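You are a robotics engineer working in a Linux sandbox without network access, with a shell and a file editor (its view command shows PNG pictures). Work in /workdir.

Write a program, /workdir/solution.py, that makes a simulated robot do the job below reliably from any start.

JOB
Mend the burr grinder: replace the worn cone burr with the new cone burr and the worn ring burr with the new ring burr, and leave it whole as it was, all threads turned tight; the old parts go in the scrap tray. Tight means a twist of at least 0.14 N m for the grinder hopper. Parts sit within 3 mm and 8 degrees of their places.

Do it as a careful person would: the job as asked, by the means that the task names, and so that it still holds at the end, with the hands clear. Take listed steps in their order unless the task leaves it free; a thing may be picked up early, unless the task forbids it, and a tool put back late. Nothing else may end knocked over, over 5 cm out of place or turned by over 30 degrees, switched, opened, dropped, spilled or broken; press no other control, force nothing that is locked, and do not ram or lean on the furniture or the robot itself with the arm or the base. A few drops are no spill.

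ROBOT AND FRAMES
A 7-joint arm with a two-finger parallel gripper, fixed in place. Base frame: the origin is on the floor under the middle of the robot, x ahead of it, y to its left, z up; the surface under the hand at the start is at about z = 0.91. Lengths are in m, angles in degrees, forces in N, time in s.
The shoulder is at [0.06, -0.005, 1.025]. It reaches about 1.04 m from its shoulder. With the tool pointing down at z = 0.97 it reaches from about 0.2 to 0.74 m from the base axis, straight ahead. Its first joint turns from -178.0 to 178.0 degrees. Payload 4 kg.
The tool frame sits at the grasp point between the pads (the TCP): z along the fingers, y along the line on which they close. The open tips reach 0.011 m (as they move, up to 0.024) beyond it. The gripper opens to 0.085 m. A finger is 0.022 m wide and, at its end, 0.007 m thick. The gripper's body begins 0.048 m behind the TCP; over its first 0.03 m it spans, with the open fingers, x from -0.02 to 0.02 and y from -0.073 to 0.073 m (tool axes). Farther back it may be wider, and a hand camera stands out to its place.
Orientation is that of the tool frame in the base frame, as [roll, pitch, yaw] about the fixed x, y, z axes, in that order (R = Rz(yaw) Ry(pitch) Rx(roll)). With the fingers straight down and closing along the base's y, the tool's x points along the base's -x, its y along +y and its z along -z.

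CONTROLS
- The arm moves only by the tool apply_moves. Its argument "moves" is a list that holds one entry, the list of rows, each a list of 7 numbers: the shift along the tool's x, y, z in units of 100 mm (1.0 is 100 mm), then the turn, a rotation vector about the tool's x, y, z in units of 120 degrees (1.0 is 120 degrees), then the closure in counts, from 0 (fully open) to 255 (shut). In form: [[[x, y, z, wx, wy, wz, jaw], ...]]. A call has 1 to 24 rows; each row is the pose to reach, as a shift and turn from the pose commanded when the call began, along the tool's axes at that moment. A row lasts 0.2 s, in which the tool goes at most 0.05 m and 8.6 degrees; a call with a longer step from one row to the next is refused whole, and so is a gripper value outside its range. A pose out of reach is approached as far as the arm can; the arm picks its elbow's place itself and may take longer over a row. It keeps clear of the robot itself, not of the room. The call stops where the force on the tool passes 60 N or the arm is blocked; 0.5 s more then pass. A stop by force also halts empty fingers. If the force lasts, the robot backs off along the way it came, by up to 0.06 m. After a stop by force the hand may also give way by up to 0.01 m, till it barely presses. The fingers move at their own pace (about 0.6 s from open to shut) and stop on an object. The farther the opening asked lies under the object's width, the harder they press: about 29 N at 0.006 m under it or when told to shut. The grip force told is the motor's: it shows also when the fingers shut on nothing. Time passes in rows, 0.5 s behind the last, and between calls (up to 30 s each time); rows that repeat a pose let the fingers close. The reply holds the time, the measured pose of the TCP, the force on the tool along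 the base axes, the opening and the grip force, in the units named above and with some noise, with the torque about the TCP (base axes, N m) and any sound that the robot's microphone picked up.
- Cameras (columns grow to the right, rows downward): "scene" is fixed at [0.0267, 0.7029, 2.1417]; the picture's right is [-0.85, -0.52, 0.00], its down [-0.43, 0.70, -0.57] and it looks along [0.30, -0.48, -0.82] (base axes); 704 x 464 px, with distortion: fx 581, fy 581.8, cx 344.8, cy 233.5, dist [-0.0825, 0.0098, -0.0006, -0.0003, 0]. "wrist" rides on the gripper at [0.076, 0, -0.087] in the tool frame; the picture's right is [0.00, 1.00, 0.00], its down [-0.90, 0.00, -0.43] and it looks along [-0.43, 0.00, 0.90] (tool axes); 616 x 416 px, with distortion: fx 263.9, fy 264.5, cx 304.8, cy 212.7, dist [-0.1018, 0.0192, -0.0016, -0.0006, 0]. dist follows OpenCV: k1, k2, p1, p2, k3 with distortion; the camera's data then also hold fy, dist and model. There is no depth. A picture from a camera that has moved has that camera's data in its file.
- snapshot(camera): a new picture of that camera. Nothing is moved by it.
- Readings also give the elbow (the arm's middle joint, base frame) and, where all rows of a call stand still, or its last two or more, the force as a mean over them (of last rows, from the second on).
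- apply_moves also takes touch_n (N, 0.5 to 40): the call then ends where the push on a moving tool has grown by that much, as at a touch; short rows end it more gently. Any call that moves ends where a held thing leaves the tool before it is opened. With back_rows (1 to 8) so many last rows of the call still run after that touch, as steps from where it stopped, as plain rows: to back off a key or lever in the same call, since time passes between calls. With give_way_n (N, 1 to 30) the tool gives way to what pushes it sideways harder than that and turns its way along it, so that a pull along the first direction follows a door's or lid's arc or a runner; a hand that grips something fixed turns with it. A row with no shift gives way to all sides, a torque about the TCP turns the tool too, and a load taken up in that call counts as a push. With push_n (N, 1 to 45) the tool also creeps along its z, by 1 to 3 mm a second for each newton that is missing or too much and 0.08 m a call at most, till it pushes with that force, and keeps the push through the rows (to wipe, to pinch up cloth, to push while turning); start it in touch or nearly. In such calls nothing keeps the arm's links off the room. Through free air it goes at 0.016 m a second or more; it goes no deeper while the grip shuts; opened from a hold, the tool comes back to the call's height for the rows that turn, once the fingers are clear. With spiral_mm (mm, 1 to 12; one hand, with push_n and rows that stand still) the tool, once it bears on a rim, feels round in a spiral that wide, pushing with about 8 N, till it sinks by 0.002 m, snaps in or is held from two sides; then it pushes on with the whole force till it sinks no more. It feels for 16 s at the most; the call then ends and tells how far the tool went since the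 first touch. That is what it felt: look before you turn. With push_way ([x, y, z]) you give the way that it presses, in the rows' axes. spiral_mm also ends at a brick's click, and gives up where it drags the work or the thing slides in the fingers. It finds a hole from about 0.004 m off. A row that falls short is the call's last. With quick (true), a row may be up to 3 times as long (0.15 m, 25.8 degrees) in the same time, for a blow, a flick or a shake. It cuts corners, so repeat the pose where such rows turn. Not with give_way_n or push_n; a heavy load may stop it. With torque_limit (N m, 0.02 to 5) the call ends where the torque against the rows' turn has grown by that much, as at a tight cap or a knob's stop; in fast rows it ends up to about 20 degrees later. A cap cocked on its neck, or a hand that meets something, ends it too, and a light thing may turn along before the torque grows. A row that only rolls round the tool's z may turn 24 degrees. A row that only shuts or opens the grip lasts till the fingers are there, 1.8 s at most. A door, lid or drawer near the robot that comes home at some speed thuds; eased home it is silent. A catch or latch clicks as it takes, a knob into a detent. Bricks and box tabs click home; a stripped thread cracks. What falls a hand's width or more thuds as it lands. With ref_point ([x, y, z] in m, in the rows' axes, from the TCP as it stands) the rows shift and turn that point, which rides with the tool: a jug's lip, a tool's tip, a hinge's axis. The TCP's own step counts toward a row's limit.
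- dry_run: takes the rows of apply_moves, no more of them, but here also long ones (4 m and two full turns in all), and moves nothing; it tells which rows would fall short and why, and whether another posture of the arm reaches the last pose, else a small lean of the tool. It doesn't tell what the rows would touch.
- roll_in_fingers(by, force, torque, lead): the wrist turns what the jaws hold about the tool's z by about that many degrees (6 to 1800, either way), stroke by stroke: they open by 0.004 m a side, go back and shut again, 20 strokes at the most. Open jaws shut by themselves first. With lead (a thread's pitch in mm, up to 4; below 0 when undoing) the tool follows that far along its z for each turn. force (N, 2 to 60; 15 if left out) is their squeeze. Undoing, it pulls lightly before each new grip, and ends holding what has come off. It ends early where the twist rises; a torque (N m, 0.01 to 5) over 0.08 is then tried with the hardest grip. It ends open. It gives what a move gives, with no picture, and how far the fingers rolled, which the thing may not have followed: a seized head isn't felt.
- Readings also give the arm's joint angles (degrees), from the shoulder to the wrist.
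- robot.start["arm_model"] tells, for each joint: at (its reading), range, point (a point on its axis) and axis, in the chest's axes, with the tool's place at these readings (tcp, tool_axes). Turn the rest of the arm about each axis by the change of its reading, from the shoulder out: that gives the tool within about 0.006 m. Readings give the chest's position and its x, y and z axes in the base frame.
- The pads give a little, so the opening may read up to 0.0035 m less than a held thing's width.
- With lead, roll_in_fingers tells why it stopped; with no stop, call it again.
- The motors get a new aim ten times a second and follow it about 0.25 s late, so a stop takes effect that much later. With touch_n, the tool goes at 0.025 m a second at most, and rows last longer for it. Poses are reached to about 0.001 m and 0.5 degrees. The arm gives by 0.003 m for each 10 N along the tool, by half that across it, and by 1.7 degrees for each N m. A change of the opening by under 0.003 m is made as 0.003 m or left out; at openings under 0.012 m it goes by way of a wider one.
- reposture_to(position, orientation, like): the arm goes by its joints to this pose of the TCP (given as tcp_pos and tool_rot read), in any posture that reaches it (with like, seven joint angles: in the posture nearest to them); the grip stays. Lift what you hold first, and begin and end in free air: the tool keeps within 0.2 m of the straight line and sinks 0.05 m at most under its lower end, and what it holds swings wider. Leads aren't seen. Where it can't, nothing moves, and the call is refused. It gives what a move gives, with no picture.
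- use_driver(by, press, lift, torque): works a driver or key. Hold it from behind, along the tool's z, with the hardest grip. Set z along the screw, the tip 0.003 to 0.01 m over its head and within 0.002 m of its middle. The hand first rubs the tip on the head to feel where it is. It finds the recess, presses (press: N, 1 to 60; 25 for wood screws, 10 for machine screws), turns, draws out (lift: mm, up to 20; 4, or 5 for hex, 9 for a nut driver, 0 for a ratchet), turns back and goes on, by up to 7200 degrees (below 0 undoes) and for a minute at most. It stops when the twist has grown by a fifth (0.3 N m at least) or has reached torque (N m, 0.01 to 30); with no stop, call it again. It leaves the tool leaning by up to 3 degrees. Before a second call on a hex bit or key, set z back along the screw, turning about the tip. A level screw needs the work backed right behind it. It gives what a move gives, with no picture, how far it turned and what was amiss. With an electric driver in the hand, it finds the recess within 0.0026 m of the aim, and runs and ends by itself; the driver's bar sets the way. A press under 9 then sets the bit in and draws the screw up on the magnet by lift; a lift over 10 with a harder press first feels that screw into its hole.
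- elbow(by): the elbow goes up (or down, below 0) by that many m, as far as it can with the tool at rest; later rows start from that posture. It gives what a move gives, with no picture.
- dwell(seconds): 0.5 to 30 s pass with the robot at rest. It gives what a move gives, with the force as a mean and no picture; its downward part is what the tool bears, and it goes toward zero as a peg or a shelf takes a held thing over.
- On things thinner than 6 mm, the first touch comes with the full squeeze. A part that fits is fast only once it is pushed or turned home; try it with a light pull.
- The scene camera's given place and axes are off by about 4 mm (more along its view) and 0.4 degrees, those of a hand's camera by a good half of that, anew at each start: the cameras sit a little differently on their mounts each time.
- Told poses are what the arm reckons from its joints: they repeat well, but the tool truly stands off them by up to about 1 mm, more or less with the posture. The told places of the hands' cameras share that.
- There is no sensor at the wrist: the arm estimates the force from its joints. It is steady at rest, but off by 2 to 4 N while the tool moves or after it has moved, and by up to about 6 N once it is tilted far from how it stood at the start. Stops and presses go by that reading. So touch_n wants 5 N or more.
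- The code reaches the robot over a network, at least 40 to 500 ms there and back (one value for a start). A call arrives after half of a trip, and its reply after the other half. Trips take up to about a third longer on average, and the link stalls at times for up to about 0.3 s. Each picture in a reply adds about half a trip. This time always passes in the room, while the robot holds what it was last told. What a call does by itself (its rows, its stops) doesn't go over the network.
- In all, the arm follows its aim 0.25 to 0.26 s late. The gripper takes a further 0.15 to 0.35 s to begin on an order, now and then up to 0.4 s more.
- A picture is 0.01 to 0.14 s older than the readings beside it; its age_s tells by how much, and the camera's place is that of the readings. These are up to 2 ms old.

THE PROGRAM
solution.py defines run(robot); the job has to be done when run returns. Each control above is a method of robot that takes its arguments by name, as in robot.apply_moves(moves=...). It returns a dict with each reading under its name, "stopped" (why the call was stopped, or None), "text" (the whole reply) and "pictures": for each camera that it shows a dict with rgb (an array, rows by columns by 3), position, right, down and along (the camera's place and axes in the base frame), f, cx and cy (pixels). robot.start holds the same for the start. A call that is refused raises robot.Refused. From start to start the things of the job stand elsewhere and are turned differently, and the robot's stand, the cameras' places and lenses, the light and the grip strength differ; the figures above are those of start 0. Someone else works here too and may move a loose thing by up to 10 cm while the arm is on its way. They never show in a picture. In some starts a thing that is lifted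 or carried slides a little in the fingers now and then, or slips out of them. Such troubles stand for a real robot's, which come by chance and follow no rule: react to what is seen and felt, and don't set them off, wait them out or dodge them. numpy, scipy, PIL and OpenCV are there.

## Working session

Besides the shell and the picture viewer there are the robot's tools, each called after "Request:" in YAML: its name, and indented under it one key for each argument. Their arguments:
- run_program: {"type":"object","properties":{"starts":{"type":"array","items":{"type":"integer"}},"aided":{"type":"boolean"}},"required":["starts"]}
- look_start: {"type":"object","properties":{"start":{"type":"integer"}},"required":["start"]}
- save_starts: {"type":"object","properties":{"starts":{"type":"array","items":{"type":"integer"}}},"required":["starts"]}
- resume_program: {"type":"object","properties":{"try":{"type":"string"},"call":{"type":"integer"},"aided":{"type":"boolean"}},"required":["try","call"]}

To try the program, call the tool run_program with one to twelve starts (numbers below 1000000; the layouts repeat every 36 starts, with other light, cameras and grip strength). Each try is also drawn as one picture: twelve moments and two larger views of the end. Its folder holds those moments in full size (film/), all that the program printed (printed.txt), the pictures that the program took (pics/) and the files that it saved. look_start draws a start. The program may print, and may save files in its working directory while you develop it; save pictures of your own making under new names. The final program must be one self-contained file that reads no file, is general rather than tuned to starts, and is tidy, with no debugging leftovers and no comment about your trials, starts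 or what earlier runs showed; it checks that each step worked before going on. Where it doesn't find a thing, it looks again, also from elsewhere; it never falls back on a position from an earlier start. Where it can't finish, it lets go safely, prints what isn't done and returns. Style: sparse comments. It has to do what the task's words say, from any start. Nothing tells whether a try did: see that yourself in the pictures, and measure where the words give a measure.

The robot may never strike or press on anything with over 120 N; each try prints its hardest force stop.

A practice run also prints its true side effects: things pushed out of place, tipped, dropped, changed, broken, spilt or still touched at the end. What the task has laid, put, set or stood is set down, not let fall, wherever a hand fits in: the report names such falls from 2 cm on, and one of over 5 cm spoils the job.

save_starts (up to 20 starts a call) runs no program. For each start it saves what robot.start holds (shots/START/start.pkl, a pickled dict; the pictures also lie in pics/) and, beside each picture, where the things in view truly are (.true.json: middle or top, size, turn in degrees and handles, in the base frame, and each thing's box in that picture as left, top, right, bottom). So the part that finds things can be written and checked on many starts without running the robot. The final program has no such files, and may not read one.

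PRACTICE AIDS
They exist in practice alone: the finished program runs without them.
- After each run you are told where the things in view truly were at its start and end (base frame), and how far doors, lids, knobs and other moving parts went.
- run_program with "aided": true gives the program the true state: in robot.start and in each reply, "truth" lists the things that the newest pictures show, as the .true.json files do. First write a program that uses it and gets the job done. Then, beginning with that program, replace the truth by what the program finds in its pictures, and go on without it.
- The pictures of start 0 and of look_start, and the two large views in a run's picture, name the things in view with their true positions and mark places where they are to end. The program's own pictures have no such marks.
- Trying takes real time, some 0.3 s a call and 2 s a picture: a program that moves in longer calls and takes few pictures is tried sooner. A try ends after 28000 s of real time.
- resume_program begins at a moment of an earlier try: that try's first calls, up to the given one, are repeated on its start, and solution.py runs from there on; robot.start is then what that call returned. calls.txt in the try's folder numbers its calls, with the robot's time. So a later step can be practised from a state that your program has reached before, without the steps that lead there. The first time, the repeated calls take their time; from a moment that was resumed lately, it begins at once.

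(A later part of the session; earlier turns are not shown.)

```bash
cd /workdir && cat dev/p5*.py
```

```text
# ---------------------------------------------------------------- the room

@dataclass(eq=False)
class Part:
    name: str
    shape: Shape
    worn: bool = False
    fitted: bool = False
    pose: Pose = None
    steady: bool = False
    missed: Pose = None
    laid: Pose = None
    failed_grips: list = field(default_factory=list)
    mirages: list = field(default_factory=list)

    def could_be(self, pose, sought):
        """Only the part that is sought may have gone far, and where the fingers shut on nothing is suspect."""
        far = self.pose and apart(pose.middle, self.pose.middle) > 0.12
        if far and not sought and pose.score < self.pose.score + 0.15:
            return False
        return pose.score > 0.62 + 0.09 * sum(pose.overlaps(other) for other in self.mirages)

    def way_round(self, pose):
        """A lying part's pose, turned end for end if need be, if it is still as the hand laid it."""
        if self.laid and self.laid.overlaps(pose) and 50 < pose.tilt < 130 and abs(self.laid.axis @ pose.axis) > 0.7:
            return pose if self.laid.axis @ pose.axis > 0 else pose.reversed()
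        return None


@dataclass
class Block:
    """A box, or a cylinder about its z."""
    middle: np.ndarray
    half: tuple
    rot: np.ndarray
    round: bool = False

    @property
    def top(self):
        return self.middle[2] + self.half[2]

    @property
    def corners(self):
        return self.middle + np.array(list(product((-1, 1), repeat=3))) * self.half @ self.rot.T

    def gap(self, points):
        local = np.abs((points - self.middle) @ self.rot)
        if self.round:
            local[..., 0], local[..., 1] = np.hypot(local[..., 0], local[..., 1]), 0
        return np.linalg.norm(np.maximum(local - self.half, 0), axis=-1)

    def covers(self, xy, margin=0.0):
        local = np.abs((xy[..., :2] - self.middle[:2]) @ self.rot[:2, :2])
        return (local < np.add(self.half[:2], margin)).all(-1)


def fit_rectangle(grid, evidence, half, margin, yaws):
    """Score, middle and yaw of the rectangle that has the most evidence inside and the least round it."""
    count = int((np.hypot(*half) + 1.5 * margin) / grid.step)
    offsets = np.dstack(np.meshgrid(*[np.arange(-count, count + 1) * grid.step] * 2))
    fits = []
    for yaw in yaws:
        beyond = (np.abs(offsets @ axes(yaw)) - half).max(-1)
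        inside, rim = beyond < 0, (beyond >= 0) & (beyond < margin)
        weights = np.float32(inside / inside.sum() - rim / rim.sum()) / 2
        scores = cv2.filter2D(np.float32(evidence), -1, weights, borderType=cv2.BORDER_CONSTANT)
        _, best, _, (column, row) = cv2.minMaxLoc(scores)
        fits.append((best, grid.xy[row, column], yaw))
    return max(fits, key=lambda fit: fit[0])


def occupied(stances, width, load=None):
    """The middles, at each stance, and the radii of spheres that fill the hand and its load."""
    spheres = hand_spheres(width)
    if load:
        hoops = load.hoops().reshape(-1, 3)
        spheres = np.vstack([np.c_[hoops, np.full(len(hoops), 0.001)], spheres])
    return np.array([s.pos + spheres[:, :3] @ s.rot.T for s in stances]), spheres[:, 3]


def gaps(blocks, stances, width, load=None):
    """For each stance, how clear of the blocks each sphere of the hand and each point of its load is."""
    points, radii = occupied(stances, width, load)
    nearest = np.min([block.gap(points) for block in blocks], 0)
    return np.where(radii > 0.01, np.minimum(nearest, points[..., 2] - COUNTER), nearest) - radii


class Room:
    """What is known of the counter and the things on it."""

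    def __init__(self, parts):
        self.parts = parts
        self.grid = Grid(SHOULDER + [0.3, 0, 0], 0.75, 0.004)
        self.bare = np.zeros(self.grid.xy.shape[:2], bool)
        self.covered = self.bare.copy()
        self.axis = self.yaw = self.leaflet = self.tray = self.walls = self.stone_colour = self.deck_before = None

    def beside(self, back, left):
        return self.axis + axes(self.yaw) @ [back, left]

    def place_grinder(self, axis, yaw):
        self.axis, self.yaw = axis[:2], yaw
        for part in self.parts:
            if part.fitted:
                part.pose = part.shape.standing(at(axis, DECK))

    @property
    def deck(self):
        return Block(at(self.axis, DECK - 0.075), (0.0625, 0.058, 0.075), turned(self.yaw))

    @property
    def head(self):
        return Block(at(self.axis, DECK - 0.025), (0.0625, 0.058, 0.025), turned(self.yaw))

    @property
    def column(self):
        return Block(at(self.beside(0.0235, 0), COUNTER + 0.05), (0.039, 0.052, 0.05), turned(self.yaw))

    @property
    def plate(self):
        return Block(at(self.beside(-0.0125, 0), COUNTER + 0.006), (0.078, 0.062, 0.006), turned(self.yaw))

    def note(self, scan):
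        cells = scan.grid.cells(self.grid.points)
        self.bare |= opened(sample(np.uint8(scan.bare), cells) > 0, 2)
        self.bare &= sample(np.uint8(scan.pad), cells) == 0
        self.covered |= sample(np.uint8(scan.covered), cells) > 0
        self.stone_colour = scan.stone_colour
        # No wall runs through the counter that was seen, just in front of it, behind the grinder or by the robot.
        counter = self.grid.xy[opened(self.bare, 2)]
        self.walls = ConvexHull(np.vstack([counter, counter - 0.12 * unit(self.yaw), self.beside(0.18, 0),
                                           SHOULDER[:2] + 0.22 * AROUND[:, :2]])).equations

    def indoors(self, points):
        """The distance to the nearest place where a wall could be."""
        return -(points[..., :2] @ self.walls[:, :2].T + self.walls[:, 2]).max(-1)

    def inward(self, xy):
        """The nearest place at which the hand can turn right round."""
        xy = xy[:2]
        for _ in range(12):
            excess = self.walls[:, :2] @ xy + self.walls[:, 2] + 0.118
            xy = xy - self.walls[excess.argmax(), :2] * max(excess.max(), 0)
        return xy

    def find_leaflet(self):
        """The leaflet stands behind the grinder and leans back from its lower edge."""
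        back = (self.grid.xy - self.axis) @ unit(self.yaw)
        evidence = np.where(self.bare, -1.0, self.covered * (back > 0.06) * (back < 0.32))
        evidence[self.deck.covers(self.grid.xy, 0.03)] = 0
        _, middle, yaw = fit_rectangle(self.grid, evidence, (0.07, 0.21), 0.03, self.yaw + np.arange(-24, 25, 2))
        rot = turned(yaw) @ spin([0, 26, 0])
        edge = at(middle - 0.083 * unit(yaw), COUNTER)
        sideways = np.arange(0.13, 0.31, 0.004)
        ends = []
        for side in (-1, 1):
            behind = middle - 0.04 * unit(yaw) + np.outer(side * sideways, unit(yaw + 90))
            bare = sample(np.uint8(self.bare), self.grid.cells(behind)) > 0
            ends.append(side * (sideways[~bare].max(initial=0.13) + 0.008))
        self.leaflet = Block(edge + rot @ [0.08, np.mean(ends), 0.15], (0.08, np.ptp(ends) / 2, 0.15), rot)

    def find_tray(self, views):
        """Updates the tray if these views show it, and tells whether they do."""
        grid = Grid(np.mean([v.pos for v in views], 0), 0.26, 0.002, COUNTER + 0.026)
        seen = np.array([v.sees(grid.points) for v in views])
        red = np.array([is_red(sample(v.soft, v.pixels(grid.points)) - self.stone_colour) for v in views])
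        evidence = ((2 * red - 1) * seen).sum(0) / np.maximum(seen.sum(0), 1)
        score, middle, yaw = fit_rectangle(grid, evidence, (0.070, 0.060), 0.015, np.arange(0, 180, 3))
        if score < 0.77:
            return False
        self.tray = Block(at(middle, COUNTER + 0.002), (0.067, 0.057, 0.002), turned(yaw))
        return True

    def find_parts(self, scan, parts, sought=None):
        """Updates the poses of those of the parts that the scan shows, and returns these."""
        finds = []
        for shape in (HOPPER, RING, CONE):
            found = [(pose, part) for part in parts if part.shape is shape for pose in scan.poses(part)]
            finds += [(pose, part) for pose, part in found if part.could_be(pose, part is sought)]
            for pose in (pose for pose, _ in found if pose.score > 1.55):
                scan.explain(pose)
        taken, seen = [p.pose for p in self.parts if p not in parts and not p.fitted], []
        for pose, part in sorted(finds, key=lambda find: -find[0].score - 0.2 * find[1].worn):
            if part in seen or any(pose.overlaps(other) for other in taken):
                continue
            if part.shape is HOPPER:
                pose = scan.dark_end_down(pose)
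            steady = pose.tilt < 10 and not 0.05 < scan.pad_share(pose.foot, part.shape.radius + 0.005) < 0.95
            if steady:
                pose = pose.plumb(scan.ground(pose.foot)[0] if pose.foot[2] < DECK - 0.02 else pose.foot[2])
            if part.shape is RING and not part.worn:
                pose = part.way_round(pose) or scan.lugs_down(pose)
            part.pose, part.steady = pose, steady and pose.tilt < 90
            taken.append(pose)
            seen.append(part)
        return seen

    def tray_under(self, view, xy):
        floor = at(xy, COUNTER + 0.004) + np.vstack([AROUND * radius for radius in (0.008, 0.016, 0.022)])
        floor = floor[view.sees(floor)]
        return len(floor) < 5 or is_red(sample(view.soft, view.pixels(floor)) - self.stone_colour).mean() > 0.35

    def blocks(self, ignore=None, hollow=False):
        """All obstacles. Unless hollow, the grinder counts as solid from its deck down."""
        found = [self.head, self.column] if hollow else [self.deck]
        found += [self.plate, Block(at(self.axis, DECK), (0.0255, 0, 0.010), np.eye(3), True),
                  Block(at(self.axis, DECK), (0.004, 0, 0.018), np.eye(3), True)]
        if self.leaflet:
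            found.append(self.leaflet)
        if self.tray:
            tray = self.tray
            found += [Block(tray.middle + tray.rot @ place * side, half, tray.rot) for side in (-1, 1) for place, half in
                      (((0.0685, 0, 0), (0.002, 0.060, 0.026)), ((0, 0.0585, 0), (0.070, 0.002, 0.026)))]
        return found + [Block(p.pose.middle, (p.shape.radius, 0, p.shape.height / 2), p.pose.rot, True)
                        for p in self.parts if p.pose and p is not ignore]

    def wall_gaps(self, stances, width):
        points, radii = occupied(stances, width)
        return (self.indoors(points) - radii).min(1)

    def cramp(self, blocks, stances, width, load=None):
        """A cost for each stance: zero with room to spare, 100 or more where the hand would touch."""
        room = gaps(blocks, stances, width, load)
        return ((np.maximum(0, 1 - room / 0.025) ** 2).sum(1) + np.interp(room.min(1), (-0.001, 0, 0.003), (100, 25, 0))
                + 1000 * np.maximum(0, 0.015 - self.wall_gaps(stances, width))
                + [300 * max(0, 0.2 - stance.wrist_reach) for stance in stances])

    def ranked_grips(self, part, pose):
        """The ways to take the part, the best first. Nothing else may come between the closing fingers."""
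        ways, options = list(grips(part, pose)), []
        solid, hollow = self.blocks(part), self.blocks(part, hollow=True)
        for width in {way.width for way in ways}:
            alike = [way for way in ways if way.width == width]
            stances, entries = [way.stance for way in alike], [way.entry for way in alike]
            pinches = gaps(hollow, stances, width).min(1) < -0.001
            for spare, extra in ((0.013, 15), (0.024, 0)):
                opening = min(width + spare, FULL_OPENING)
                costs = np.maximum(self.cramp(hollow, stances, opening), self.cramp(solid, entries, opening))
                options += [replace(way, cost=way.cost + cost + extra, opening=opening)
                            for way, cost in zip(alike, costs + 1000 * pinches)]
                pinches |= gaps(hollow, stances, opening).min(1) < -0.001
        return sorted(options, key=lambda way: way.cost)

    def roomy_spots(self, near, ignore):
        """Bare places well away from other things, with a cost for each, the best first."""
        step = self.grid.step
        edge = cv2.distanceTransform(np.uint8(~opened(~self.bare, 0.008 / step)), cv2.DIST_L2, 5)[::3, ::3] * step
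        points = self.grid.points[::3, ::3]
        space = np.min([b.gap(points + UP * z) for b in self.blocks(ignore) for z in (0.02, 0.14)], 0)
        reach = np.linalg.norm(points[..., :2] - SHOULDER[:2], axis=-1)
        merit = (2 * np.minimum(edge, 0.06) + np.minimum(space, 0.11) - np.abs(reach - np.clip(reach, 0.30, 0.56))
                 - 0.25 * np.linalg.norm(points[..., :2] - near[:2], axis=-1))
        merit[(edge < 0.035) | (space < 0.045) | (self.indoors(points) < 0.11) | (reach < 0.24) | (reach > 0.64)] = -1
        return [(points[cell][:2], -60 * merit[cell]) for cell in peaks(merit, 2, 10) if merit[cell] > -1]


# ---------------------------------------------------------------- choosing grips

@dataclass
class Grip:
    """From the entry the hand goes along its fingers to the stance."""
    entry: Stance
    stance: Stance
    width: float
    cost: float
    opening: float = FULL_OPENING


def righting_tilt(axis_in_tool):
    """The tool's tilt at which a held part stands upright, or so nearly that it settles upright."""
    axis = FLIP @ axis_in_tool
    angle = np.degrees(np.arccos(np.clip(axis[2], -1, 1)))
    return unit(heading(axis) - 90) * (angle - np.clip(angle - 35, 0, 17))


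def can_right(load, width):
    """Whether the tool can tilt that far, and without the fingertips landing first."""
    tilt = righting_tilt(load.axis)
    rot = spin(at(tilt, 0)) @ FLIP
    return abs(tilt[0]) < 36 and -40 < tilt[1] < 53 and tip_depth(width, rot) < 0.003 - load.moved(rot, 0).bottom


def grip_options(part, pose):
    """Point, yaw, pitch, width between the pads and cost. Askew, the closing fingers turn a lying part their way."""
    shape = part.shape
    if pose.tilt < 40 or pose.tilt > 140:
        up = pose if pose.tilt < 90 else pose.reversed()
        point = up.foot + up.axis * (shape.grip_height - PAD)
        pitches = (-30, -40) if pose.tilt > 90 and not part.worn else (0, -15, -30, -40)
        return [(point - at(unit(yaw), 0) * 0.006 * (pitch < -35), yaw, pitch, shape.width,
                 (pitch / 22) ** 4 + 2 * (pitch < 0) + 10 * abs(unit(yaw + 90) @ pose.axis[:2]))
                for yaw, pitch in product(range(0, 360, 10), pitches)]
    point, back = pose.foot + pose.axis * shape.waist, heading(pose.axis)
    options = [(point, back + side + skew, pitch, shape.width, abs(pitch) / 30 + abs(skew) / 2)
               for side, skew, pitch in product((0, 180), (0, -25, 25), (-42, -32, -22, 0, 20, 42))]
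    if shape is not HOPPER:
        options += [(pose.middle + at(unit(back + side), 0) * shift, back + side + skew, pitch, shape.height,
                     12 + abs(skew) / 2 + 1000 * abs(shift))
                    for side, skew, pitch, shift in product((90, 270), (0, -15, 15), (-40, -25, 0, 30), (0, -0.007, 0.007))]
    if shape is CONE:
        options += [(pose.foot + pose.axis * 0.004, back + side, pitch, 2 * shape.radius, 14)
                    for side, pitch in product((0, 180), (-42, -22, 0, 20, 42))]
    return options


def grips(part, pose):
    for point, yaw, pitch, width, cost in grip_options(part, pose):
        stance = Stance.facing(point, yaw, (0, pitch)).backed(PAD)
        stance = stance.raised(max(0, pose.bottom + 0.0015 + tip_depth(width, stance.rot) - stance.pos[2]))
        if not part.worn and pose.tilt < 140 and not can_right(pose.seen_from(stance), width):
            cost += 12
        cost += 12 * sum(apart(old.pos, stance.pos) < 0.02 and abs(wrap(old.yaw - stance.yaw)) < 35
                         and old.tilt == stance.tilt for old in part.failed_grips)
        if 12 < stance.twist < 348:
            cost += abs(stance.lean) / 3 + abs(stance.twist - 180) * (0.002 + abs(pitch) / 4000)
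            slant = np.radians(abs(pitch))
            entry = stance.backed((pose.top + 0.028 - stance.pos[2]) / np.cos(slant) + 0.05 * np.sin(slant))
            yield Grip(entry, stance, width, cost)
```

```bash
cd /workdir && sed -n 1,290p dev/p6*.py
```

```text
# ---------------------------------------------------------------- the job

class Job:
    def __init__(self, robot):
        self.robot, self.hand = robot, Hand(robot)
        self.hopper = Part("hopper", HOPPER, fitted=True)
        self.worn_ring = Part("worn ring burr", RING, worn=True, fitted=True)
        self.worn_cone = Part("worn cone burr", CONE, worn=True, fitted=True)
        self.cone, self.ring = Part("new cone burr", CONE), Part("new ring burr", RING)
        self.room = Room([self.hopper, self.worn_ring, self.worn_cone, self.cone, self.ring])
        self.held, self.scrapped, self.on_thread = None, [], False
        self.body, self.seat_in_doubt = None, False

    def steps(self):
        return [("find the grinder", self.find_grinder),
                ("look over the counter", self.look_around),
                ("take off the hopper", self.take_off_hopper),
                ("put the worn ring burr in the tray", lambda: self.scrap(self.worn_ring)),
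                ("put the worn cone burr in the tray", lambda: self.scrap(self.worn_cone, self.worn_ring)),
                ("look at the empty seat", self.note_deck),
                ("fit the new cone burr", lambda: self.fit_burr(self.cone, self.insert_cone)),
                ("look at the seat with the cone burr", self.note_deck),
                ("fit the new ring burr", lambda: self.fit_burr(self.ring, self.insert_ring)),
                ("screw on the hopper", self.fit_hopper)]

    # ------------------------------------------------------------ getting about

    def cross(self, goal, creep=False):
        """Up and across to over the stance; a load is carried no higher than the things on the way make it."""
        hand, start = self.hand, self.hand.goal
        way = start.way_to(goal, 3)
        lowest = min(start.pos[2] + 0.025, goal.pos[2]) if hand.load else max(start.pos[2], goal.pos[2])
        heights, unclear = np.full(len(way), lowest), np.arange(len(way))
        load = hand.load and hand.load.moved(np.eye(3), UP * 0.007)  # it may have slid down in the fingers
        while len(unclear) and heights.max() < 1.25:
            stances = [way[k].at_height(heights[k]) for k in unclear]
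            clear = gaps(self.room.blocks(self.held), stances, hand.width, load).min(1) > 0.011
            if load:
                clear &= [load.moved(s.rot, s.pos).bottom > COUNTER + 0.043 for s in stances]
            unclear = unclear[~clear]
            heights[unclear] += 0.01
        heights[[0, -1]] = np.maximum(heights[[0, -1]], [start.pos[2], goal.pos[2]])
        via = [way[k].at_height(min(heights[:k + 4].max(), heights[max(k - 3, 0):].max()))
               for k in range(0, len(way), 3)]
        if via[0].pos[2] > start.pos[2] + 0.001:
            hand.go(via[0], 0.025)
        if not creep:
            hand.go(via[-1], via=via[1:-1])
        elif hand.feel(via[-1], 12, via[1:-1]):
            raise Mishap("the hand met something on its way")
        hand.raise_elbow()

    def travel(self, goal):
        """Near a possible wall the hand turns where it has room and creeps the rest; it also creeps when low."""
        hand, room = self.hand, self.room
        if room.wall_gaps(hand.goal.way_to(goal), hand.width).min() < 0.008:
            for stance in (hand.goal, goal):
                place = at(room.inward(stance.pos), stance.pos[2])
                self.cross(Stance(place, bearing(place) + stance.twist))
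        self.cross(goal, creep=room.wall_gaps([goal], hand.width)[0] < 0.008)
        low = goal.at_height(max(goal.pos[2], 1.04))
        clear = gaps(room.blocks(self.held), [low], hand.width, hand.load).min() > 0.003
        if clear and hand.goal.pos[2] > low.pos[2] + 0.001:
            hand.go(low, 0.025)
        if hand.goal.pos[2] > goal.pos[2] + 0.001 and hand.feel(goal):
            raise Mishap("the hand met something on its way down")

    def untwist(self):
        hand, room = self.hand, self.room
        hand.move(hand.goal.at_height(min(hand.pos[2] + 0.06, 1.22)), 0.025)
        hand.move(Stance(at(hand.pos, 1.22), hand.goal.yaw), 0.025)
        if room.walls is not None:
            toward = bearing(room.beside(-0.1, 0))
            with suppress(Mishap):
                self.travel(Stance(at(SHOULDER[:2] + 0.35 * unit(toward), 1.22), toward + hand.goal.twist))
        hand.plain_posture()

    def round_of_views(self, xy, z):
        """Four pictures, a quarter turn apart; they also calibrate the camera."""
        hand, room = self.hand, self.room
        mapped = room.walls is not None
        hand.open()
        if hand.twisted:
            self.untwist()
        xy = SHOULDER[:2] + unit(bearing(xy)) * np.clip(apart(xy, SHOULDER), 0.27, 0.62)
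        place = at(room.inward(xy) if mapped else xy, z)
        twists = range(45, 316, 15) if hand.goal.twist < 180 else range(315, 44, -15)
        stances = [Stance(place, bearing(place) + twist) for twist in twists]
        if mapped:
            while gaps(room.blocks(), stances, FULL_OPENING).min() < 0.012 and stances[0].pos[2] < 1.24:
                stances = [s.raised(0.01) for s in stances]
            self.travel(stances[0])
        views = []
        for stance in stances[::6]:
            if views or not mapped:
                hand.go(stance)
            views.append(hand.look())
        hand.mount = calibrate(views)
        return views

    # ------------------------------------------------------------ looking

    def look_from_above(self):
        view = View(self.robot.snapshot(camera="scene")["pictures"]["scene"])
        hand = self.hand
        joints = [SHOULDER, np.array(hand.now["elbow"]), hand.pos - WRIST * hand.rot[:, 2], hand.pos - 0.06 * hand.rot[:, 2]]
        for a, b in zip(joints, joints[1:]):
            view = view.without(np.array([a, b])[:, None] + 0.05 * AROUND)
        return guess_grinder(view)

    def find_grinder(self):
        hand, high = self.hand, TRAVEL + 0.04
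        hand.open()
        self.untwist()
        home, guesses = bearing(hand.pos), self.look_from_above()
        for side in (30, -30):
            if max(merit for merit, _ in guesses) < 0.75:
                place = at(SHOULDER[:2] + 0.3 * unit(home + side), high)
                hand.go(Stance(place, bearing(place) + 45))
                guesses += self.look_from_above()
        likely = [xy for merit, xy in sorted(guesses, key=lambda guess: -guess[0])[:4] if merit > 0.5]
        others = [SHOULDER[:2] + reach * unit(home + side) for side in (0, 22, -22, 44) for reach in (0.38, 0.52)]
        for xy in likely + others:
            views = self.round_of_views(xy, high)
            foot, sharp = spot_hopper(views)
            if sharp > 0.45 and apart(foot, hand.pos) > 0.04:
                views = self.round_of_views(foot, high)
                foot, sharp = spot_hopper(views)
            if sharp > 0.53 and abs(foot[2] - DECK) < 0.02:
                self.room.place_grinder(foot, body_yaw(views, foot))
                self.room.note(CounterScan(views, self.room))
                return
        raise Mishap("the grinder is not in sight")

    def look_around(self):
        for left in (-0.19, 0.19):
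            self.survey(self.room.beside(-0.09, left), TRAVEL)

    def survey(self, xy, z, sought=None):
        """Looks round one spot and brings the room up to date; returns the loose parts that it saw."""
        room, views = self.room, self.round_of_views(xy, z)
        scan = CounterScan(views, room)
        room.note(scan)
        room.find_leaflet()
        room.find_tray(views)
        return room.find_parts(scan, [p for p in room.parts if not p.fitted and p not in self.scrapped], sought)

    def find(self, part):
        """Looks where the part was last, then all round the grinder, until it has a close view of it."""
        room = self.room
        places = [room.beside(*place) for place in ((-0.09, 0.19), (0, 0), (-0.09, -0.19), (-0.19, 0), (0.04, 0.18),
                                                    (0.03, -0.16), (-0.18, 0.28), (0.08, 0.3), (-0.18, -0.24))]
        if part.pose:
            places = [part.pose.middle] + sorted(places, key=lambda xy: apart(xy, part.pose.middle))
        for k, xy in enumerate(places):
            high = k > 0 or not part.pose or room.deck.covers(xy, 0.06)
            xy = room.axis if room.deck.covers(xy, 0.02) else xy
            for _ in range(3):
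                if part not in self.survey(xy, TRAVEL if high else 1.105, part):
                    break
                if part.pose.bottom > DECK - 0.02 or (apart(xy, part.pose.middle) < 0.035 and not high):
                    return part.pose
                xy, high = part.pose.middle, False
            if k == 0 and apart(xy, room.axis) < 0.04 and self.feel_for(part) is not None:
                return part.pose
        raise Lost(f"the {part.name} is not in sight")

    def centre_seat(self):
        """The rim of the worn ring burr gives the seat's axis most exactly."""
        room = self.room
        views = self.round_of_views(room.axis, DECK + 0.068)
        foot, sharp = fit_free(views, RING_RIM, at(room.axis, DECK), 0.012)
        if sharp < 0.5:
            raise Mishap("the worn ring burr is not on its seat")
        room.place_grinder(foot, room.yaw)
        self.body = fit_body(views, room.axis, room.yaw)[0]

    def note_deck(self):
        self.room.deck_before = self.round_of_views(self.room.axis, TRAVEL)

    def follow_grinder(self):
        """Looks whether the grinder has been pushed since the seat was measured."""
        room = self.room
        body, yaw = fit_body(self.round_of_views(room.axis, DECK + 0.068), room.axis, room.yaw)
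        if apart(body, self.body) > 0.0015:
            room.place_grinder(room.axis + body - self.body, yaw)
            self.body = body

    def feel_for(self, part):
        """With the fingertips on the part's top: how far it stands over its place on the seat, if it is there."""
        hand, shape = self.hand, part.shape
        width = 0.0 if shape is CONE else shape.width - 0.010
        level = DECK + shape.height + finger_length(width)
        over = Stance(at(self.room.axis, level + 0.03), bearing(self.room.axis) + np.clip(hand.goal.twist, 45, 315))
        self.travel(over)
        hand.open(width)
        for _ in range(2):
            touched, height = hand.feel(over.at_height(level - 0.007), 6), hand.pos[2] - level
            if height < 0.003:
                break
        hand.rise(over.pos[2])
        if not touched or not -0.003 < height < 0.013:
            return None
        part.pose, part.steady = shape.standing(at(self.room.axis, DECK + height)), True
        return height

    # ------------------------------------------------------------ taking and putting down

    def take(self, part):
        hand = self.hand
        ways = self.room.ranked_grips(part, part.pose)
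        grip = ways[hand.first_in_reach([way.stance for way in ways])]
        part.failed_grips.append(grip.stance)
        hand.open(grip.opening)
        self.travel(grip.entry)
        if self.has_gone(part):
            raise Mishap(f"the {part.name} is no longer where it was seen")
        try:
            self.close_on(part, grip)
            if part.pose.top < DECK and gaps([self.room.deck], [grip.stance], hand.width, hand.load).min() < 0.003:
                hand.go(grip.entry, 0.02)
        except Mishap:
            hand.open(grip.opening)
            hand.go(grip.entry, 0.02)
            raise
        part.failed_grips.pop()

    def close_on(self, part, grip):
        hand = self.hand
        if hand.feel(grip.stance):
            short = np.linalg.norm(hand.pos - grip.stance.pos)
            if short > 0.0065:
                raise Mishap(f"the hand met something beside the {part.name}")
            hand.go(grip.stance.backed(short + 0.0025), 0.02)
        if hand.shut() < 0.004:
            part.mirages.append(part.pose)
        if not -0.005 < hand.width - grip.width < 0.009:
            raise Mishap(f"the fingers did not get hold of the {part.name}")
        self.hold(part, part.pose)

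    def hold(self, part, pose):
        self.hand.hold(pose)
        self.held, part.fitted, part.laid = part, False, None

    def has_gone(self, part):
        """One look from close by. A part that was missed here before, and found again, is taken to be there."""
        pose = part.pose
        on_seat = apart(pose.foot, self.room.axis) < 0.003
        if pose.tilt > 10 or on_seat or (part.missed and apart(part.missed.middle, pose.middle) < 0.008):
            return False
        outline = CONE_OUTLINE if part.shape is CONE else part.shape.top
        foot, sharp = fit_level([self.hand.look()], outline, pose.foot, 0.008, pose.rot)
        part.missed = pose if sharp < 0.44 or apart(foot, pose.foot) > 0.005 else None
        return part.missed is not None

    def placements(self, xy, level, tilt):
        """Stances, all round, in which the load rests on the level with its middle over xy."""
        for twist in range(20, 341, 20):
            stance = Stance(at(xy, level + 0.05), bearing(xy) + twist, tuple(tilt))
            load = self.hand.load.moved(stance.rot, np.zeros(3))
            yield replace(stance, pos=at(xy - load.middle[:2], level - load.bottom))

    def lower(self, stance):
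        """Lowers the load until it is borne; tells whether that was at the expected height."""
        hand = self.hand
        return hand.feel(stance.raised(-0.012), 6) and hand.pos[2] < stance.pos[2] + 0.017

    def release(self):
        """Opens a little and draws the fingers back along their length."""
        hand = self.hand
        self.held.pose = self.held.laid = hand.load.moved(hand.rot, hand.pos)
        self.held = None
        hand.open(hand.width + 0.016)
        hand.go(replace(hand.goal, pos=hand.aim_pos).backed(0.055), 0.02)

    def set_aside(self):
        """Stands the load on a roomy spot; if it cannot be righted in one go, it is laid handy for the next grip."""
        hand, room, part = self.hand, self.room, self.held
        tilt, righted = righting_tilt(hand.load.axis), can_right(hand.load, hand.width)
        if not righted:
            tilt = (0, 48) if hand.load.axis[2] > 0.7 else (0, np.clip(hand.goal.tilt[1], -42, 42))
        for _ in range(3):
            options = [(stance, cost + 3 * abs(stance.lean) + abs(stance.twist - 180) * (0.002 + abs(tilt[1]) / 3000))
                       for xy, cost in room.roomy_spots(hand.pos, part) for stance in self.placements(xy, COUNTER, tilt)]
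            if not options:
                break
            stances, costs = zip(*options)
            costs = costs + room.cramp(room.blocks(part), stances, hand.width + 0.016, hand.load)
```

```bash
cd /workdir && sed -n 291,600p dev/p6*.py; cat dev/tail.py; cat dev/x_drop.py
```

```text
            best = np.argsort(costs)[:36]
            if not righted:
                laid = [hand.load.moved(stances[k].rot, stances[k].pos) for k in best]
                best = best[np.argsort(costs[best] + [room.ranked_grips(part, pose)[0].cost for pose in laid])]
            stance = stances[best[hand.first_in_reach([stances[k] for k in best])]]
            self.travel(stance.raised(0.035))
            if self.lower(stance):
                return self.release()
            room.bare[np.linalg.norm(room.grid.xy - stance.pos[:2], axis=-1) < 0.04] = False
            hand.rise(hand.pos[2] + 0.03)
        raise Mishap(f"there is no room to put the {part.name} down")

    def get_at(self, part):
        """Finds the part. If grips have failed, a loose neighbour that bars the fingers is moved away."""
        room, pose = self.room, self.find(part)
        near = [other for other in room.parts if other is not part and other.pose and not other.fitted
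                and apart(other.pose.middle, pose.middle) < other.shape.radius + 0.04]
        if near and part.failed_grips and room.ranked_grips(part, pose)[0].cost > 60:
            self.scrapped = [other for other in self.scrapped if other is not near[0]]
            self.find(near[0])
            self.take(near[0])
            self.set_aside()
            self.find(part)

    def fetch(self, part):
        """Ends with the part hanging straight in the fingers."""
        for _ in range(5):
            self.get_at(part)
            self.take(part)
            if part.steady and self.hand.rot[2, 2] < np.cos(np.radians(178)):
                return
            self.set_aside()
        raise Mishap(f"the {part.name} does not come to stand straight")

    # ------------------------------------------------------------ taking the grinder apart

    def over_hopper(self, height):
        hand = self.hand
        stance = Stance.facing(at(self.room.axis, DECK + HOPPER.grip_height + height), bearing(self.room.axis) + 180)
        hand.open()
        if apart(hand.pos, stance.pos) > 0.008:
            self.travel(stance.at_height(TRAVEL))
            if hand.feel(stance):
                raise Mishap("a finger met the hopper")
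        hand.settle(stance)

    def lifts_off(self):
        """Tries the hopper with a light pull."""
        hand = self.hand
        if abs(hand.shut() - HOPPER.width) > 0.005:
            raise Mishap("the hopper is not between the fingers")
        return not hand.feel(hand.goal.raised(0.012), 6)

    def unscrew(self):
        """Ends with the hopper off its thread and in the fingers."""
        hand, told = self.hand, ""
        turned_by = 0 if self.hopper.fitted else 720
        for _ in range(8):
            self.over_hopper(0.006 * min(turned_by / 540, 1))
            if told or turned_by >= 720:
                if self.lifts_off():
                    break
                self.over_hopper(0.006 * min(turned_by / 540, 1))
            told = hand.roll(by=-240, lead=-4, force=25)
            turned_by += abs(hand.now["fingers rolled"])
            if "come off" in told:
                break
        else:
            raise Mishap("the hopper does not come off")
        self.hold(self.hopper, HOPPER.standing(hand.pos - UP * HOPPER.grip_height))

    def take_off_hopper(self):
        hopper = self.hopper
        if not hopper.fitted and self.find(hopper).bottom < DECK - 0.02:
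            return
        if hopper.pose.tilt < 10 and apart(hopper.pose.foot, self.room.axis) < 0.003:
            self.unscrew()
        else:
            self.take(hopper)
        self.set_aside()

    def scrap(self, *parts):
        for part in parts:
            if part not in self.scrapped:
                self.put_in_tray(part)
                self.scrapped.append(part)

    def put_in_tray(self, part):
        hand, room = self.hand, self.room
        if not part.fitted:
            self.get_at(part)
        elif part is self.worn_ring:
            self.centre_seat()
        if not room.tray:
            self.seek_tray()
        tray = room.tray
        if len(part.failed_grips) > 4 and tray.covers(part.pose.middle):
            print(f"The {part.name} fell into the tray, where the fingers cannot get at it.")
            return
        self.take(part)
        upright = abs(hand.load.axis[2]) > 0.8 and can_right(hand.load, hand.width)
        tilt = righting_tilt(hand.load.axis) if upright else (0, 0)
        places = [tray.middle + tray.rot[:, 0] * 0.031 * side for side in (1, -1)]
        stances = [stance for place in places for stance in self.placements(place[:2], COUNTER + 0.004, tilt)]
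        stance = stances[np.argmin(room.cramp(room.blocks(part), stances, hand.width + 0.016, hand.load))]
        self.travel(stance.raised(0.05))
        load = hand.load.moved(hand.rot, hand.pos)
        if not (room.tray_under(hand.look().without(load.hoops(1.2)), load.middle) and self.lower(stance)):
            hand.rise(stance.pos[2] + 0.05)
            self.set_aside()
            room.tray = None
            raise Mishap("the tray is no longer where it was seen")
        self.release()

    def seek_tray(self):
        for place in ((-0.09, -0.19), (-0.19, 0), (0.03, -0.2), (-0.18, -0.26), (-0.09, 0.19)):
            if self.room.find_tray(self.round_of_views(self.room.beside(*place), TRAVEL)):
                return
        raise Mishap("the scrap tray is not in sight")

    # ------------------------------------------------------------ putting it together

    def height_on_seat(self):
        return (self.hand.pos + self.hand.rot @ self.hand.load.foot)[2] - DECK

    def onto_seat(self, twist, hover):
        """Centres the held part over the seat and lowers it till it touches."""
        hand, axis = self.hand, self.room.axis

        def stance(height):
            upright = Stance(at(axis, DECK + height - FLIP[2] @ hand.load.foot), bearing(axis) + twist)
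            return replace(upright, pos=at(axis, DECK + height) - upright.rot @ hand.load.foot)

        self.travel(stance(hover + 0.006))
        hand.settle(stance(hover))
        hand.feel(stance(-0.004), 5)

    def work_in(self, sweep, sunk):
        """Turns the part under a light push, circling a little, until it has sunk that low or turns no more."""
        hand, blocked = self.hand, np.inf
        last = hand.goal.yaw - sweep
        for _ in range(sweep // 6):
            if self.height_on_seat() < sunk or hand.goal.yaw < last:
                break
            if hand.press(5, 8, -12, 0.0007, torque_limit=0.3):
                if blocked - hand.goal.yaw < 4:
                    break
                blocked = hand.goal.yaw
                hand.press(6, 6, 2)
        hand.press(8, 10)

    def feel_round(self):
        self.hand.press(8, 3, spiral_mm=4)
        self.hand.goal = replace(self.hand.goal, pos=self.hand.pos)

    def insert_cone(self):
        self.onto_seat(270, 0.034)
        self.work_in(70, 0.009)
        if self.height_on_seat() > 0.009:
            self.feel_round()
            self.work_in(70, 0.009)
        if self.height_on_seat() > 0.014:
            raise Mishap("the new cone burr does not find its shaft")
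        # The hexagon has play: turn against one side of it, then back to the middle.
        self.hand.press(5, 10, -28)
        self.hand.press(5, 5, 11)

    def insert_ring(self):
        self.onto_seat(290, 0.026)
        self.work_in(200, self.height_on_seat() - 0.003)
        if self.height_on_seat() > 0.023:
            raise Mishap("the new ring burr does not find its slots")

    def sits(self, part):
        """Feels whether the part is down in its place."""
        height = self.feel_for(part)
        if height is None:
            raise Mishap(f"the {part.name} is not on the seat")
        part.fitted = height < 0.003
        self.seat_in_doubt = not part.fitted
        return part.fitted

    def fetch_for_seat(self, part):
        if self.seat_in_doubt:
            self.follow_grinder()
        self.fetch(part)
        self.seat_in_doubt = True

    def fit_burr(self, part, insert):
        self.fetch_for_seat(part)
        for _ in range(3):
            insert()
            self.release()
            if self.sits(part):
                return
            self.take(part)
        raise Mishap(f"the {part.name} does not go down into its place")

    def fit_hopper(self):
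        hand, hopper = self.hand, self.hopper
        if self.on_thread:
            self.unscrew()
            self.on_thread = False
            self.set_aside()
        self.fetch_for_seat(hopper)
        self.onto_seat(180, 0.042)
        if self.height_on_seat() > 0.011:
            self.feel_round()
        if self.height_on_seat() > 0.02:
            raise Mishap("the hopper does not find its thread")
        hopper.pose, self.on_thread, self.held = HOPPER.standing(at(self.room.axis, DECK)), True, None
        for k in range(5):
            if k:
                self.over_hopper(0.0)
            if "torque asked" in hand.roll(by=240, lead=4, torque=0.3, force=25):
                if self.sits(hopper):
                    return
                break
        raise Mishap("the hopper does not come tight")

    # ------------------------------------------------------------ after a mishap

    def recover(self):
        """Ends with empty fingers, clear of everything."""
        hand = self.hand
        hand.goal = hand.stance
        if hand.load:
            if hand.fell_short:
                self.untwist()
            self.set_aside()
        elif self.held:
            level = DECK if self.room.deck.covers(hand.pos) else COUNTER
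            self.held.pose, self.held = self.held.shape.standing(at(hand.pos, level)), None
        if hand.jaw == 255:
            hand.open(hand.width + 0.016)
        if hand.twisted:
            self.untwist()
        hand.rise(max(hand.goal.pos[2], TRAVEL))

    def let_go(self):
        hand = self.hand
        if hand.load:
            hand.feel(hand.stance.at_height(COUNTER), 6)
            self.release()
        hand.move(hand.stance.at_height(TRAVEL + 0.04))
        hand.open()


def run(robot):
    job = Job(robot)
    steps, trouble = job.steps(), None
    mishaps = 0
    while steps and mishaps < 12:
        try:
            if trouble:
                job.recover()
            steps[0][1]()
            steps, trouble, mishaps = steps[1:], None, 0
        except (Mishap, robot.Refused) as error:
            trouble, mishaps = error, mishaps + (6 if isinstance(error, Lost) else 1)
    if steps:
        try:
            job.let_go()
        except (Mishap, robot.Refused) as error:
            print(f"Could not withdraw: {error}.")
        print(f"Stopped because {trouble}. Not done: {'; '.join(name for name, _ in steps)}.")
    else:
        print("The grinder is mended.")


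# ======================================================== development tracing
import pickle as _pickle, time as _time, traceback as _tb
_LOG = []
_TRUTH = {}
_REC = []
_NAMES = {'hopper': 'grinder hopper'}
_STATE = {'clock': 0.0, 'depth': 0, 'n': 0}
def _say(*a):
    _LOG.append('%4d %6.1f ' % (_STATE['n'], _STATE['clock']) + '  ' * _STATE['depth'] + ' '.join(str(x) for x in a))
def _mm(v): return np.round(np.asarray(v, float) * 1000, 1).tolist()
class _Proxy:
    def __init__(s, robot):
        s._r = robot; s.Refused = robot.Refused; s.start = robot.start; s._note('start', {}, robot.start)
    def _note(s, name, kw, r):
        _STATE['clock'] = r.get('clock', _STATE['clock'])
        for t in r.get('truth') or []:
            if 'centre' in t and 'size' in t:
                o = _TRUTH.get(t['name'])
                if o and t['name'] in ('burr grinder', 'grinder leaflet', 'scrap tray', 'spares pad') and (np.linalg.norm(np.subtract(o['centre'], t['centre'])) > 0.0019 or abs(wrap(o['yaw'] - t['yaw'])) > 1.5):
                    _say('!! MOVED', t['name'], o['centre'], o['yaw'], '->', t['centre'], t['yaw'])
                _TRUTH[t['name']] = t
        c = dict(r)
        if name == 'dry_run' and 'fall short' in r['text']: _say('. dry', r['text'][:110])
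        if name != 'start' and c.get('pictures'): c['pictures'] = {k: {a: b for a, b in p.items() if a != 'rgb'} for k, p in c['pictures'].items()}
        _REC.append((name, kw, c))
        st = r.get('stopped')
        if name == 'elbow': _say('. elbow', r['joint angles'][:3], r['elbow'])
        elif st or name == 'roll_in_fingers': _say('.', name, {k: v for k, v in kw.items() if k != 'moves'}, (st or '')[:75].replace('stopped in ', ''), _mm(r['tcp_pos']), r.get('fingers rolled', ''))
        for k in r:
            if ('sound' in k or 'hear' in k) and r[k]: _say('!! SOUND', r[k])
    def __getattr__(s, name):
        def call(**kw):
            _STATE['n'] += 1
            r = getattr(s._r, name)(**kw); s._note(name, kw, r); return r
        return call
def _vs(part):
    p = part.pose; t = _TRUTH.get(_NAMES.get(part.name, part.name))
    o = '%s %s tilt %.0f>%.0f sc %.2f %s' % (part.name, _mm(p.middle), p.tilt, heading(p.axis), p.score, 'steady' if part.steady else '')
    return o + (' err %s true tilt %s yaw %s' % (_mm(p.middle - t['centre']), t['tilt'], t['yaw']) if t else '')
def _trace(cls, name, after=None, enter=False):
    f = getattr(cls, name)
    def g(self, *a, **k):
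        if enter: _say(name, *[x.name if isinstance(x, Part) else '' for x in a])
        _STATE['depth'] += enter
        try: r = f(self, *a, **k)
        except Exception as e:
            if not getattr(e, 'told', 0): e.told = 1; _say('!! %s in %s: %s' % (type(e).__name__, name, e))
            raise
        finally: _STATE['depth'] -= enter
        if after: _say('  ' * enter + name + ':', after(self, r, *a))
        return r
    setattr(cls, name, g)
def _G(j, p): return _mm((np.asarray(p)[:2] - j.room.axis) @ axes(j.room.yaw))
def _st(j): g = j.hand.goal; return 'G%s z%.1f twist %.0f tilt %s w%.1f' % (_G(j, j.hand.pos), j.hand.pos[2] * 1000, g.twist, np.round(g.tilt).tolist(), j.hand.width * 1000)
def _gr(j):
    t = _TRUTH.get('burr grinder')
    return '%s yaw %.1f' % (_mm(j.room.axis), j.room.yaw) + (' err %s %.1f' % (_mm(j.room.axis - t['centre'][:2] - 0.0125 * unit(t['yaw'] + 90)), wrap(j.room.yaw - t['yaw'] - 90)) if t else '')
def _lf(j):
    t = _TRUTH.get('grinder leaflet'); b = j.room.leaflet; e = b.middle - b.rot @ [0.08, 0, 0.15]
    return 'edge G%s half %.0f' % (_G(j, e), b.half[1] * 1000) + (' vs true centre %s yaw err %.0f' % (_mm((e[:2] - t['centre'][:2]) @ axes(t['yaw'] + 90)), wrap(heading(b.rot[:, 0]) - t['yaw'] - 90)) if t else '')
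for _n in ('take_off_hopper', 'put_in_tray', 'fit_burr', 'fit_hopper', 'recover', 'let_go', 'find', 'unscrew', 'seek_tray'): _trace(Job, _n, None, True)
_trace(Job, 'find_grinder', lambda j, r: _gr(j), True)
_trace(Job, 'look_around', lambda j, r: _lf(j), True)
_trace(Job, 'survey', lambda j, r, *a: 'at G%s z%.0f ' % (_G(j, j.hand.pos), j.hand.pos[2] * 1000) + ''.join('\n' + ' ' * 20 + _vs(p) for p in r))
_trace(Job, 'take', lambda j, r, *a: _st(j) + ' lean %.1f' % j.hand.goal.lean + ' load %s' % _mm(j.hand.load.foot), True)
_trace(Job, 'set_aside', lambda j, r: _st(j), True)
_trace(Job, 'lower', lambda j, r, s: '%s %s miss %.1f' % (r, _st(j), (j.hand.pos[2] - s.pos[2]) * 1000))
def _inhand(j):
    t = _TRUTH.get(_NAMES.get(j.held.name, j.held.name)); g = _TRUTH.get('burr grinder')
    return ' true: off %s h %.1f tilt %s yaw %s' % (_mm(np.subtract(t['centre'][:2], g['centre'][:2]) - 0.0125 * unit(g['yaw'] + 90)), (t['foot_top_z'][0] - DECK) * 1000, t['tilt'], t['yaw']) if t and g else ''
_trace(Job, 'onto_seat', lambda j, r, *a: '%s h %.1f' % (_st(j), j.height_on_seat() * 1000) + (_inhand(j) if 'truth' in j.robot.start and j.hand.look() else ''))
_trace(Hand, 'press', lambda h, r, *a: '%s z %.1f yaw %.1f f %s t %s' % (a, h.pos[2] * 1000, h.stance.yaw, np.round(h.now['contact_force'], 1).tolist(), np.round(h.now['ft_torque'], 2).tolist()))
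_trace(Job, 'cross', lambda j, r, g: _st(j) + ' wall %.0f j1 %.0f j3 %.0f' % (j.room.wall_gaps([g], j.hand.width)[0] * 1000, *j.hand.now['joint angles'][0:3:2]))
_trace(Hand, 'plain_posture', lambda h, r, *a: h.now['joint angles'])
_trace(Job, 'work_in', lambda j, r, *a: '%s %s h %.1f' % (r, _st(j), j.height_on_seat() * 1000))
_trace(Job, 'note_deck', lambda j, r: '')
_trace(Job, 'centre_seat', lambda j, r: _gr(j))
_trace(Job, 'follow_grinder', lambda j, r: _gr(j))
_trace(Job, 'feel_for', lambda j, r, p: '%s %s' % (r if r is None else round(r * 1000, 1), (j.hand.look() if 'truth' in j.robot.start else 0, _vs(p))[1]))
_trace(Job, 'lifts_off', lambda j, r: r)
_trace(Room, 'tray_under', lambda j, r, *a: r)
_trace(Room, 'find_tray', lambda m, r, *a: '%s ' % r + ((lambda t: 'err %s %.0f' % (_mm(m.tray.middle[:2] - t['centre'][:2]), wrap(heading(m.tray.rot[:, 0]) - t['yaw'], 180)) if t else '')(_TRUTH.get('scrap tray')) if r else ''))
_run = run
def run(robot):
    try: (globals().get('experiment') or _run)(_Proxy(robot))
    except Exception: _say(_tb.format_exc()); print(_tb.format_exc()[-700:])
    finally:
        open('trace.txt', 'w').write('\n'.join(_LOG) + '\n')
        if not globals().get('_REPLAY'): _pickle.dump(_REC, open('rec.pkl', 'wb'))
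        print(_STATE['n'], 'calls', '|'.join(l[l.index('!!'):][:90] for l in _LOG if '!!' in l and 'purpose' not in l and 'DROP' not in l and 'SOUND' not in l)[:500])
# practice only: lets parts go on the way to exercise the recovery
def experiment(robot):
    rng = np.random.default_rng(int(abs(sum(robot.start['joint angles'])) * 1000 + robot.start['pictures']['scene']['rgb'].sum()) + _SEED)
    left = dict(_DROPS); jobs = []; plan = {}
    init = Job.__init__
    def init2(self, r): init(self, r); jobs.append(self)
    Job.__init__ = init2
    go = Hand.go
    def go2(hand, goal, step=0.035, via=()):
        j = jobs[0]
        if hand.load and left.get(j.held.name) and plan.get('armed'):
            lift = not len(via) and goal.pos[2] > hand.pos[2] + 0.02 and apart(goal.pos, hand.pos) < 0.003
            if lift and rng.random() < 0.25 or len(via) > 1:
                way = [*via, goal]; ends = [hand.stance] + way
                poses = sum([hand.leg(a, b, step) for a, b in zip(ends, ends[1:])], [])
                k = len(poses) - 1 if lift else int(len(poses) * rng.random() ** _BIAS) - 1; k = max(k, 0); poses = poses[:k + 4]
                if len(poses) <= 24:
                    left[j.held.name] -= 1; plan['armed'] = False
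                    jaw = int(255 * (1 - min(hand.width + 0.012, 0.085) / 0.0851))
                    rows = [[*map(float, hand.aim_rot.T @ (p - hand.aim_pos) * 10), *map(float, rotvec(hand.aim_rot.T @ r) / 120), 255 if i < k else jaw] for i, (p, r) in enumerate(poses)]
                    hand.now = robot.apply_moves(moves=[rows]); hand.resync(); hand.load = None; hand.jaw = jaw
                    robot.dwell(seconds=2)
                    _say('!! DROP', j.held.name, _st(j))
                    raise Mishap('dropped on purpose')
        return go(hand, goal, step, via)
    Hand.go = go2
    def arm(name, when=lambda *a: True):
        f = getattr(Job, name)
        def g(self, *a):
            plan['armed'] = when(self, *a)
            try: return f(self, *a)
            finally: plan['armed'] = False
        setattr(Job, name, g)
    arm('onto_seat'); arm('put_in_tray'); arm('take_off_hopper', lambda j: left.get('hopper', 0) > 1)
    find = Job.find; plan['flip'] = rng.random() < _FLIP
    def find2(self, part):
        r = find(self, part)
        if part is self.ring and plan['flip'] and part.pose.tilt < 10:
            plan['flip'] = False; part.pose, part.steady = part.pose.reversed(), False; Job.release = release2; _say('!! FLIP')
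        return r
    release = Job.release
    def release2(self): p = self.held; release(self); p.laid = None if rng.random() < 0.3 else p.laid
    Job.find = find2
    for n in _SKIP: setattr(Job, n, lambda self, *a: None)
    _run(robot)
```

```bash
cd /workdir && ls runs/040_start249; cat runs/040_start249/printed.txt | tail -20; grep -n -i "worn cone\|DROP\|put_in_tray\|lower" runs/040_start249/trace.txt | cut -c1-190 | head -60
```

```text
calls.txt
film
film.png
pics
printed.txt
rec.pkl
solution.py
trace.txt
Stopped because the hopper is not in sight. Not done: screw on the hopper.
782 calls !! MOVED grinder leaflet [0.731, -0.058, 1.043] -91.0 -> [0.738, -0.058, 1.043] -92.0|!! Lost in find: the hopper is not in sight|!! Lost in find: the hopper is not in sight
23:  52  173.3     lower: True G[-156.1, -153.4] z962.8 twist 180 tilt [0.0, -0.0] w58.2 miss 0.8
25:  54  175.9 put_in_tray worn ring burr
32:  74  213.2   !! DROP worn ring burr G[0.2, -0.6] z1157.1 twist 180 tilt [0, 0] w56.3
33:  74  213.2   !! Mishap in cross: dropped on purpose
35:  75  214.1 put_in_tray worn ring burr
50:  94  269.4   lower: True G[29.1, -193.7] z944.6 twist 280 tilt [0.0, -0.0] w44.2 miss -3.3
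51:  96  272.4 put_in_tray worn cone burr
52:  96  272.4   take worn cone burr
56: 106  289.6   !! DROP worn cone burr G[19.7, -110.4] z1077.2 twist 180 tilt [0, 0] w25.9
57: 106  289.6   !! Mishap in cross: dropped on purpose
59: 107  291.3 put_in_tray worn cone burr
60: 107  291.3   find worn cone burr
73:                    worn cone burr [612.5, -60.3, 920.3] tilt 97>88 sc 1.71  err [-3.5, 3.7, 0.3] true tilt 98 yaw 1.0
81:                    worn cone burr [615.0, -62.1, 920.0] tilt 98>87 sc 1.24  err [-1.0, 1.9, -0.0] true tilt 98 yaw 1.0
82: 141  392.0   take worn cone burr
89: 153  430.3   lower: True G[11.9, -141.7] z943.7 twist 221 tilt [0, 0] w14.1 miss -1.3
102: 185  492.5   !! DROP new cone burr G[-20.2, 28.1] z1154.9 twist 185 tilt [0, 0] w25.9
103: 185  492.5   !! Mishap in cross: dropped on purpose
128: 230  611.4     lower: True G[-194.8, 187.1] z935.7 twist 341 tilt [0, 0] w13.4 miss 0.0
143: 255  663.1     lower: True G[-203.6, 180.4] z958.2 twist 243 tilt [0.0, 49.0] w13.4 miss 2.1
155: 278  710.1   !! DROP new cone burr G[-14.3, 27.9] z1154.3 twist 181 tilt [0, 0] w25.9
156: 278  710.1   !! Mishap in cross: dropped on purpose
179: 320  818.8     lower: True G[-194.8, 200.1] z935.9 twist 341 tilt [0, 0] w14.1 miss -0.0
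193: 344  867.3     lower: True G[-202.2, 191.6] z957.1 twist 243 tilt [0.0, 52.0] w14.1 miss 1.7
242: 428 1039.0   !! DROP new ring burr G[-0.4, 0.3] z1158.6 twist 181 tilt [0, 0] w55.7
243: 428 1039.0   !! Mishap in cross: dropped on purpose
328: 566 1305.1   !! DROP hopper G[0.5, 1.2] z1176.9 twist 178 tilt [0, 0] w70.4
329: 566 1305.1   !! Mishap in cross: dropped on purpose
```

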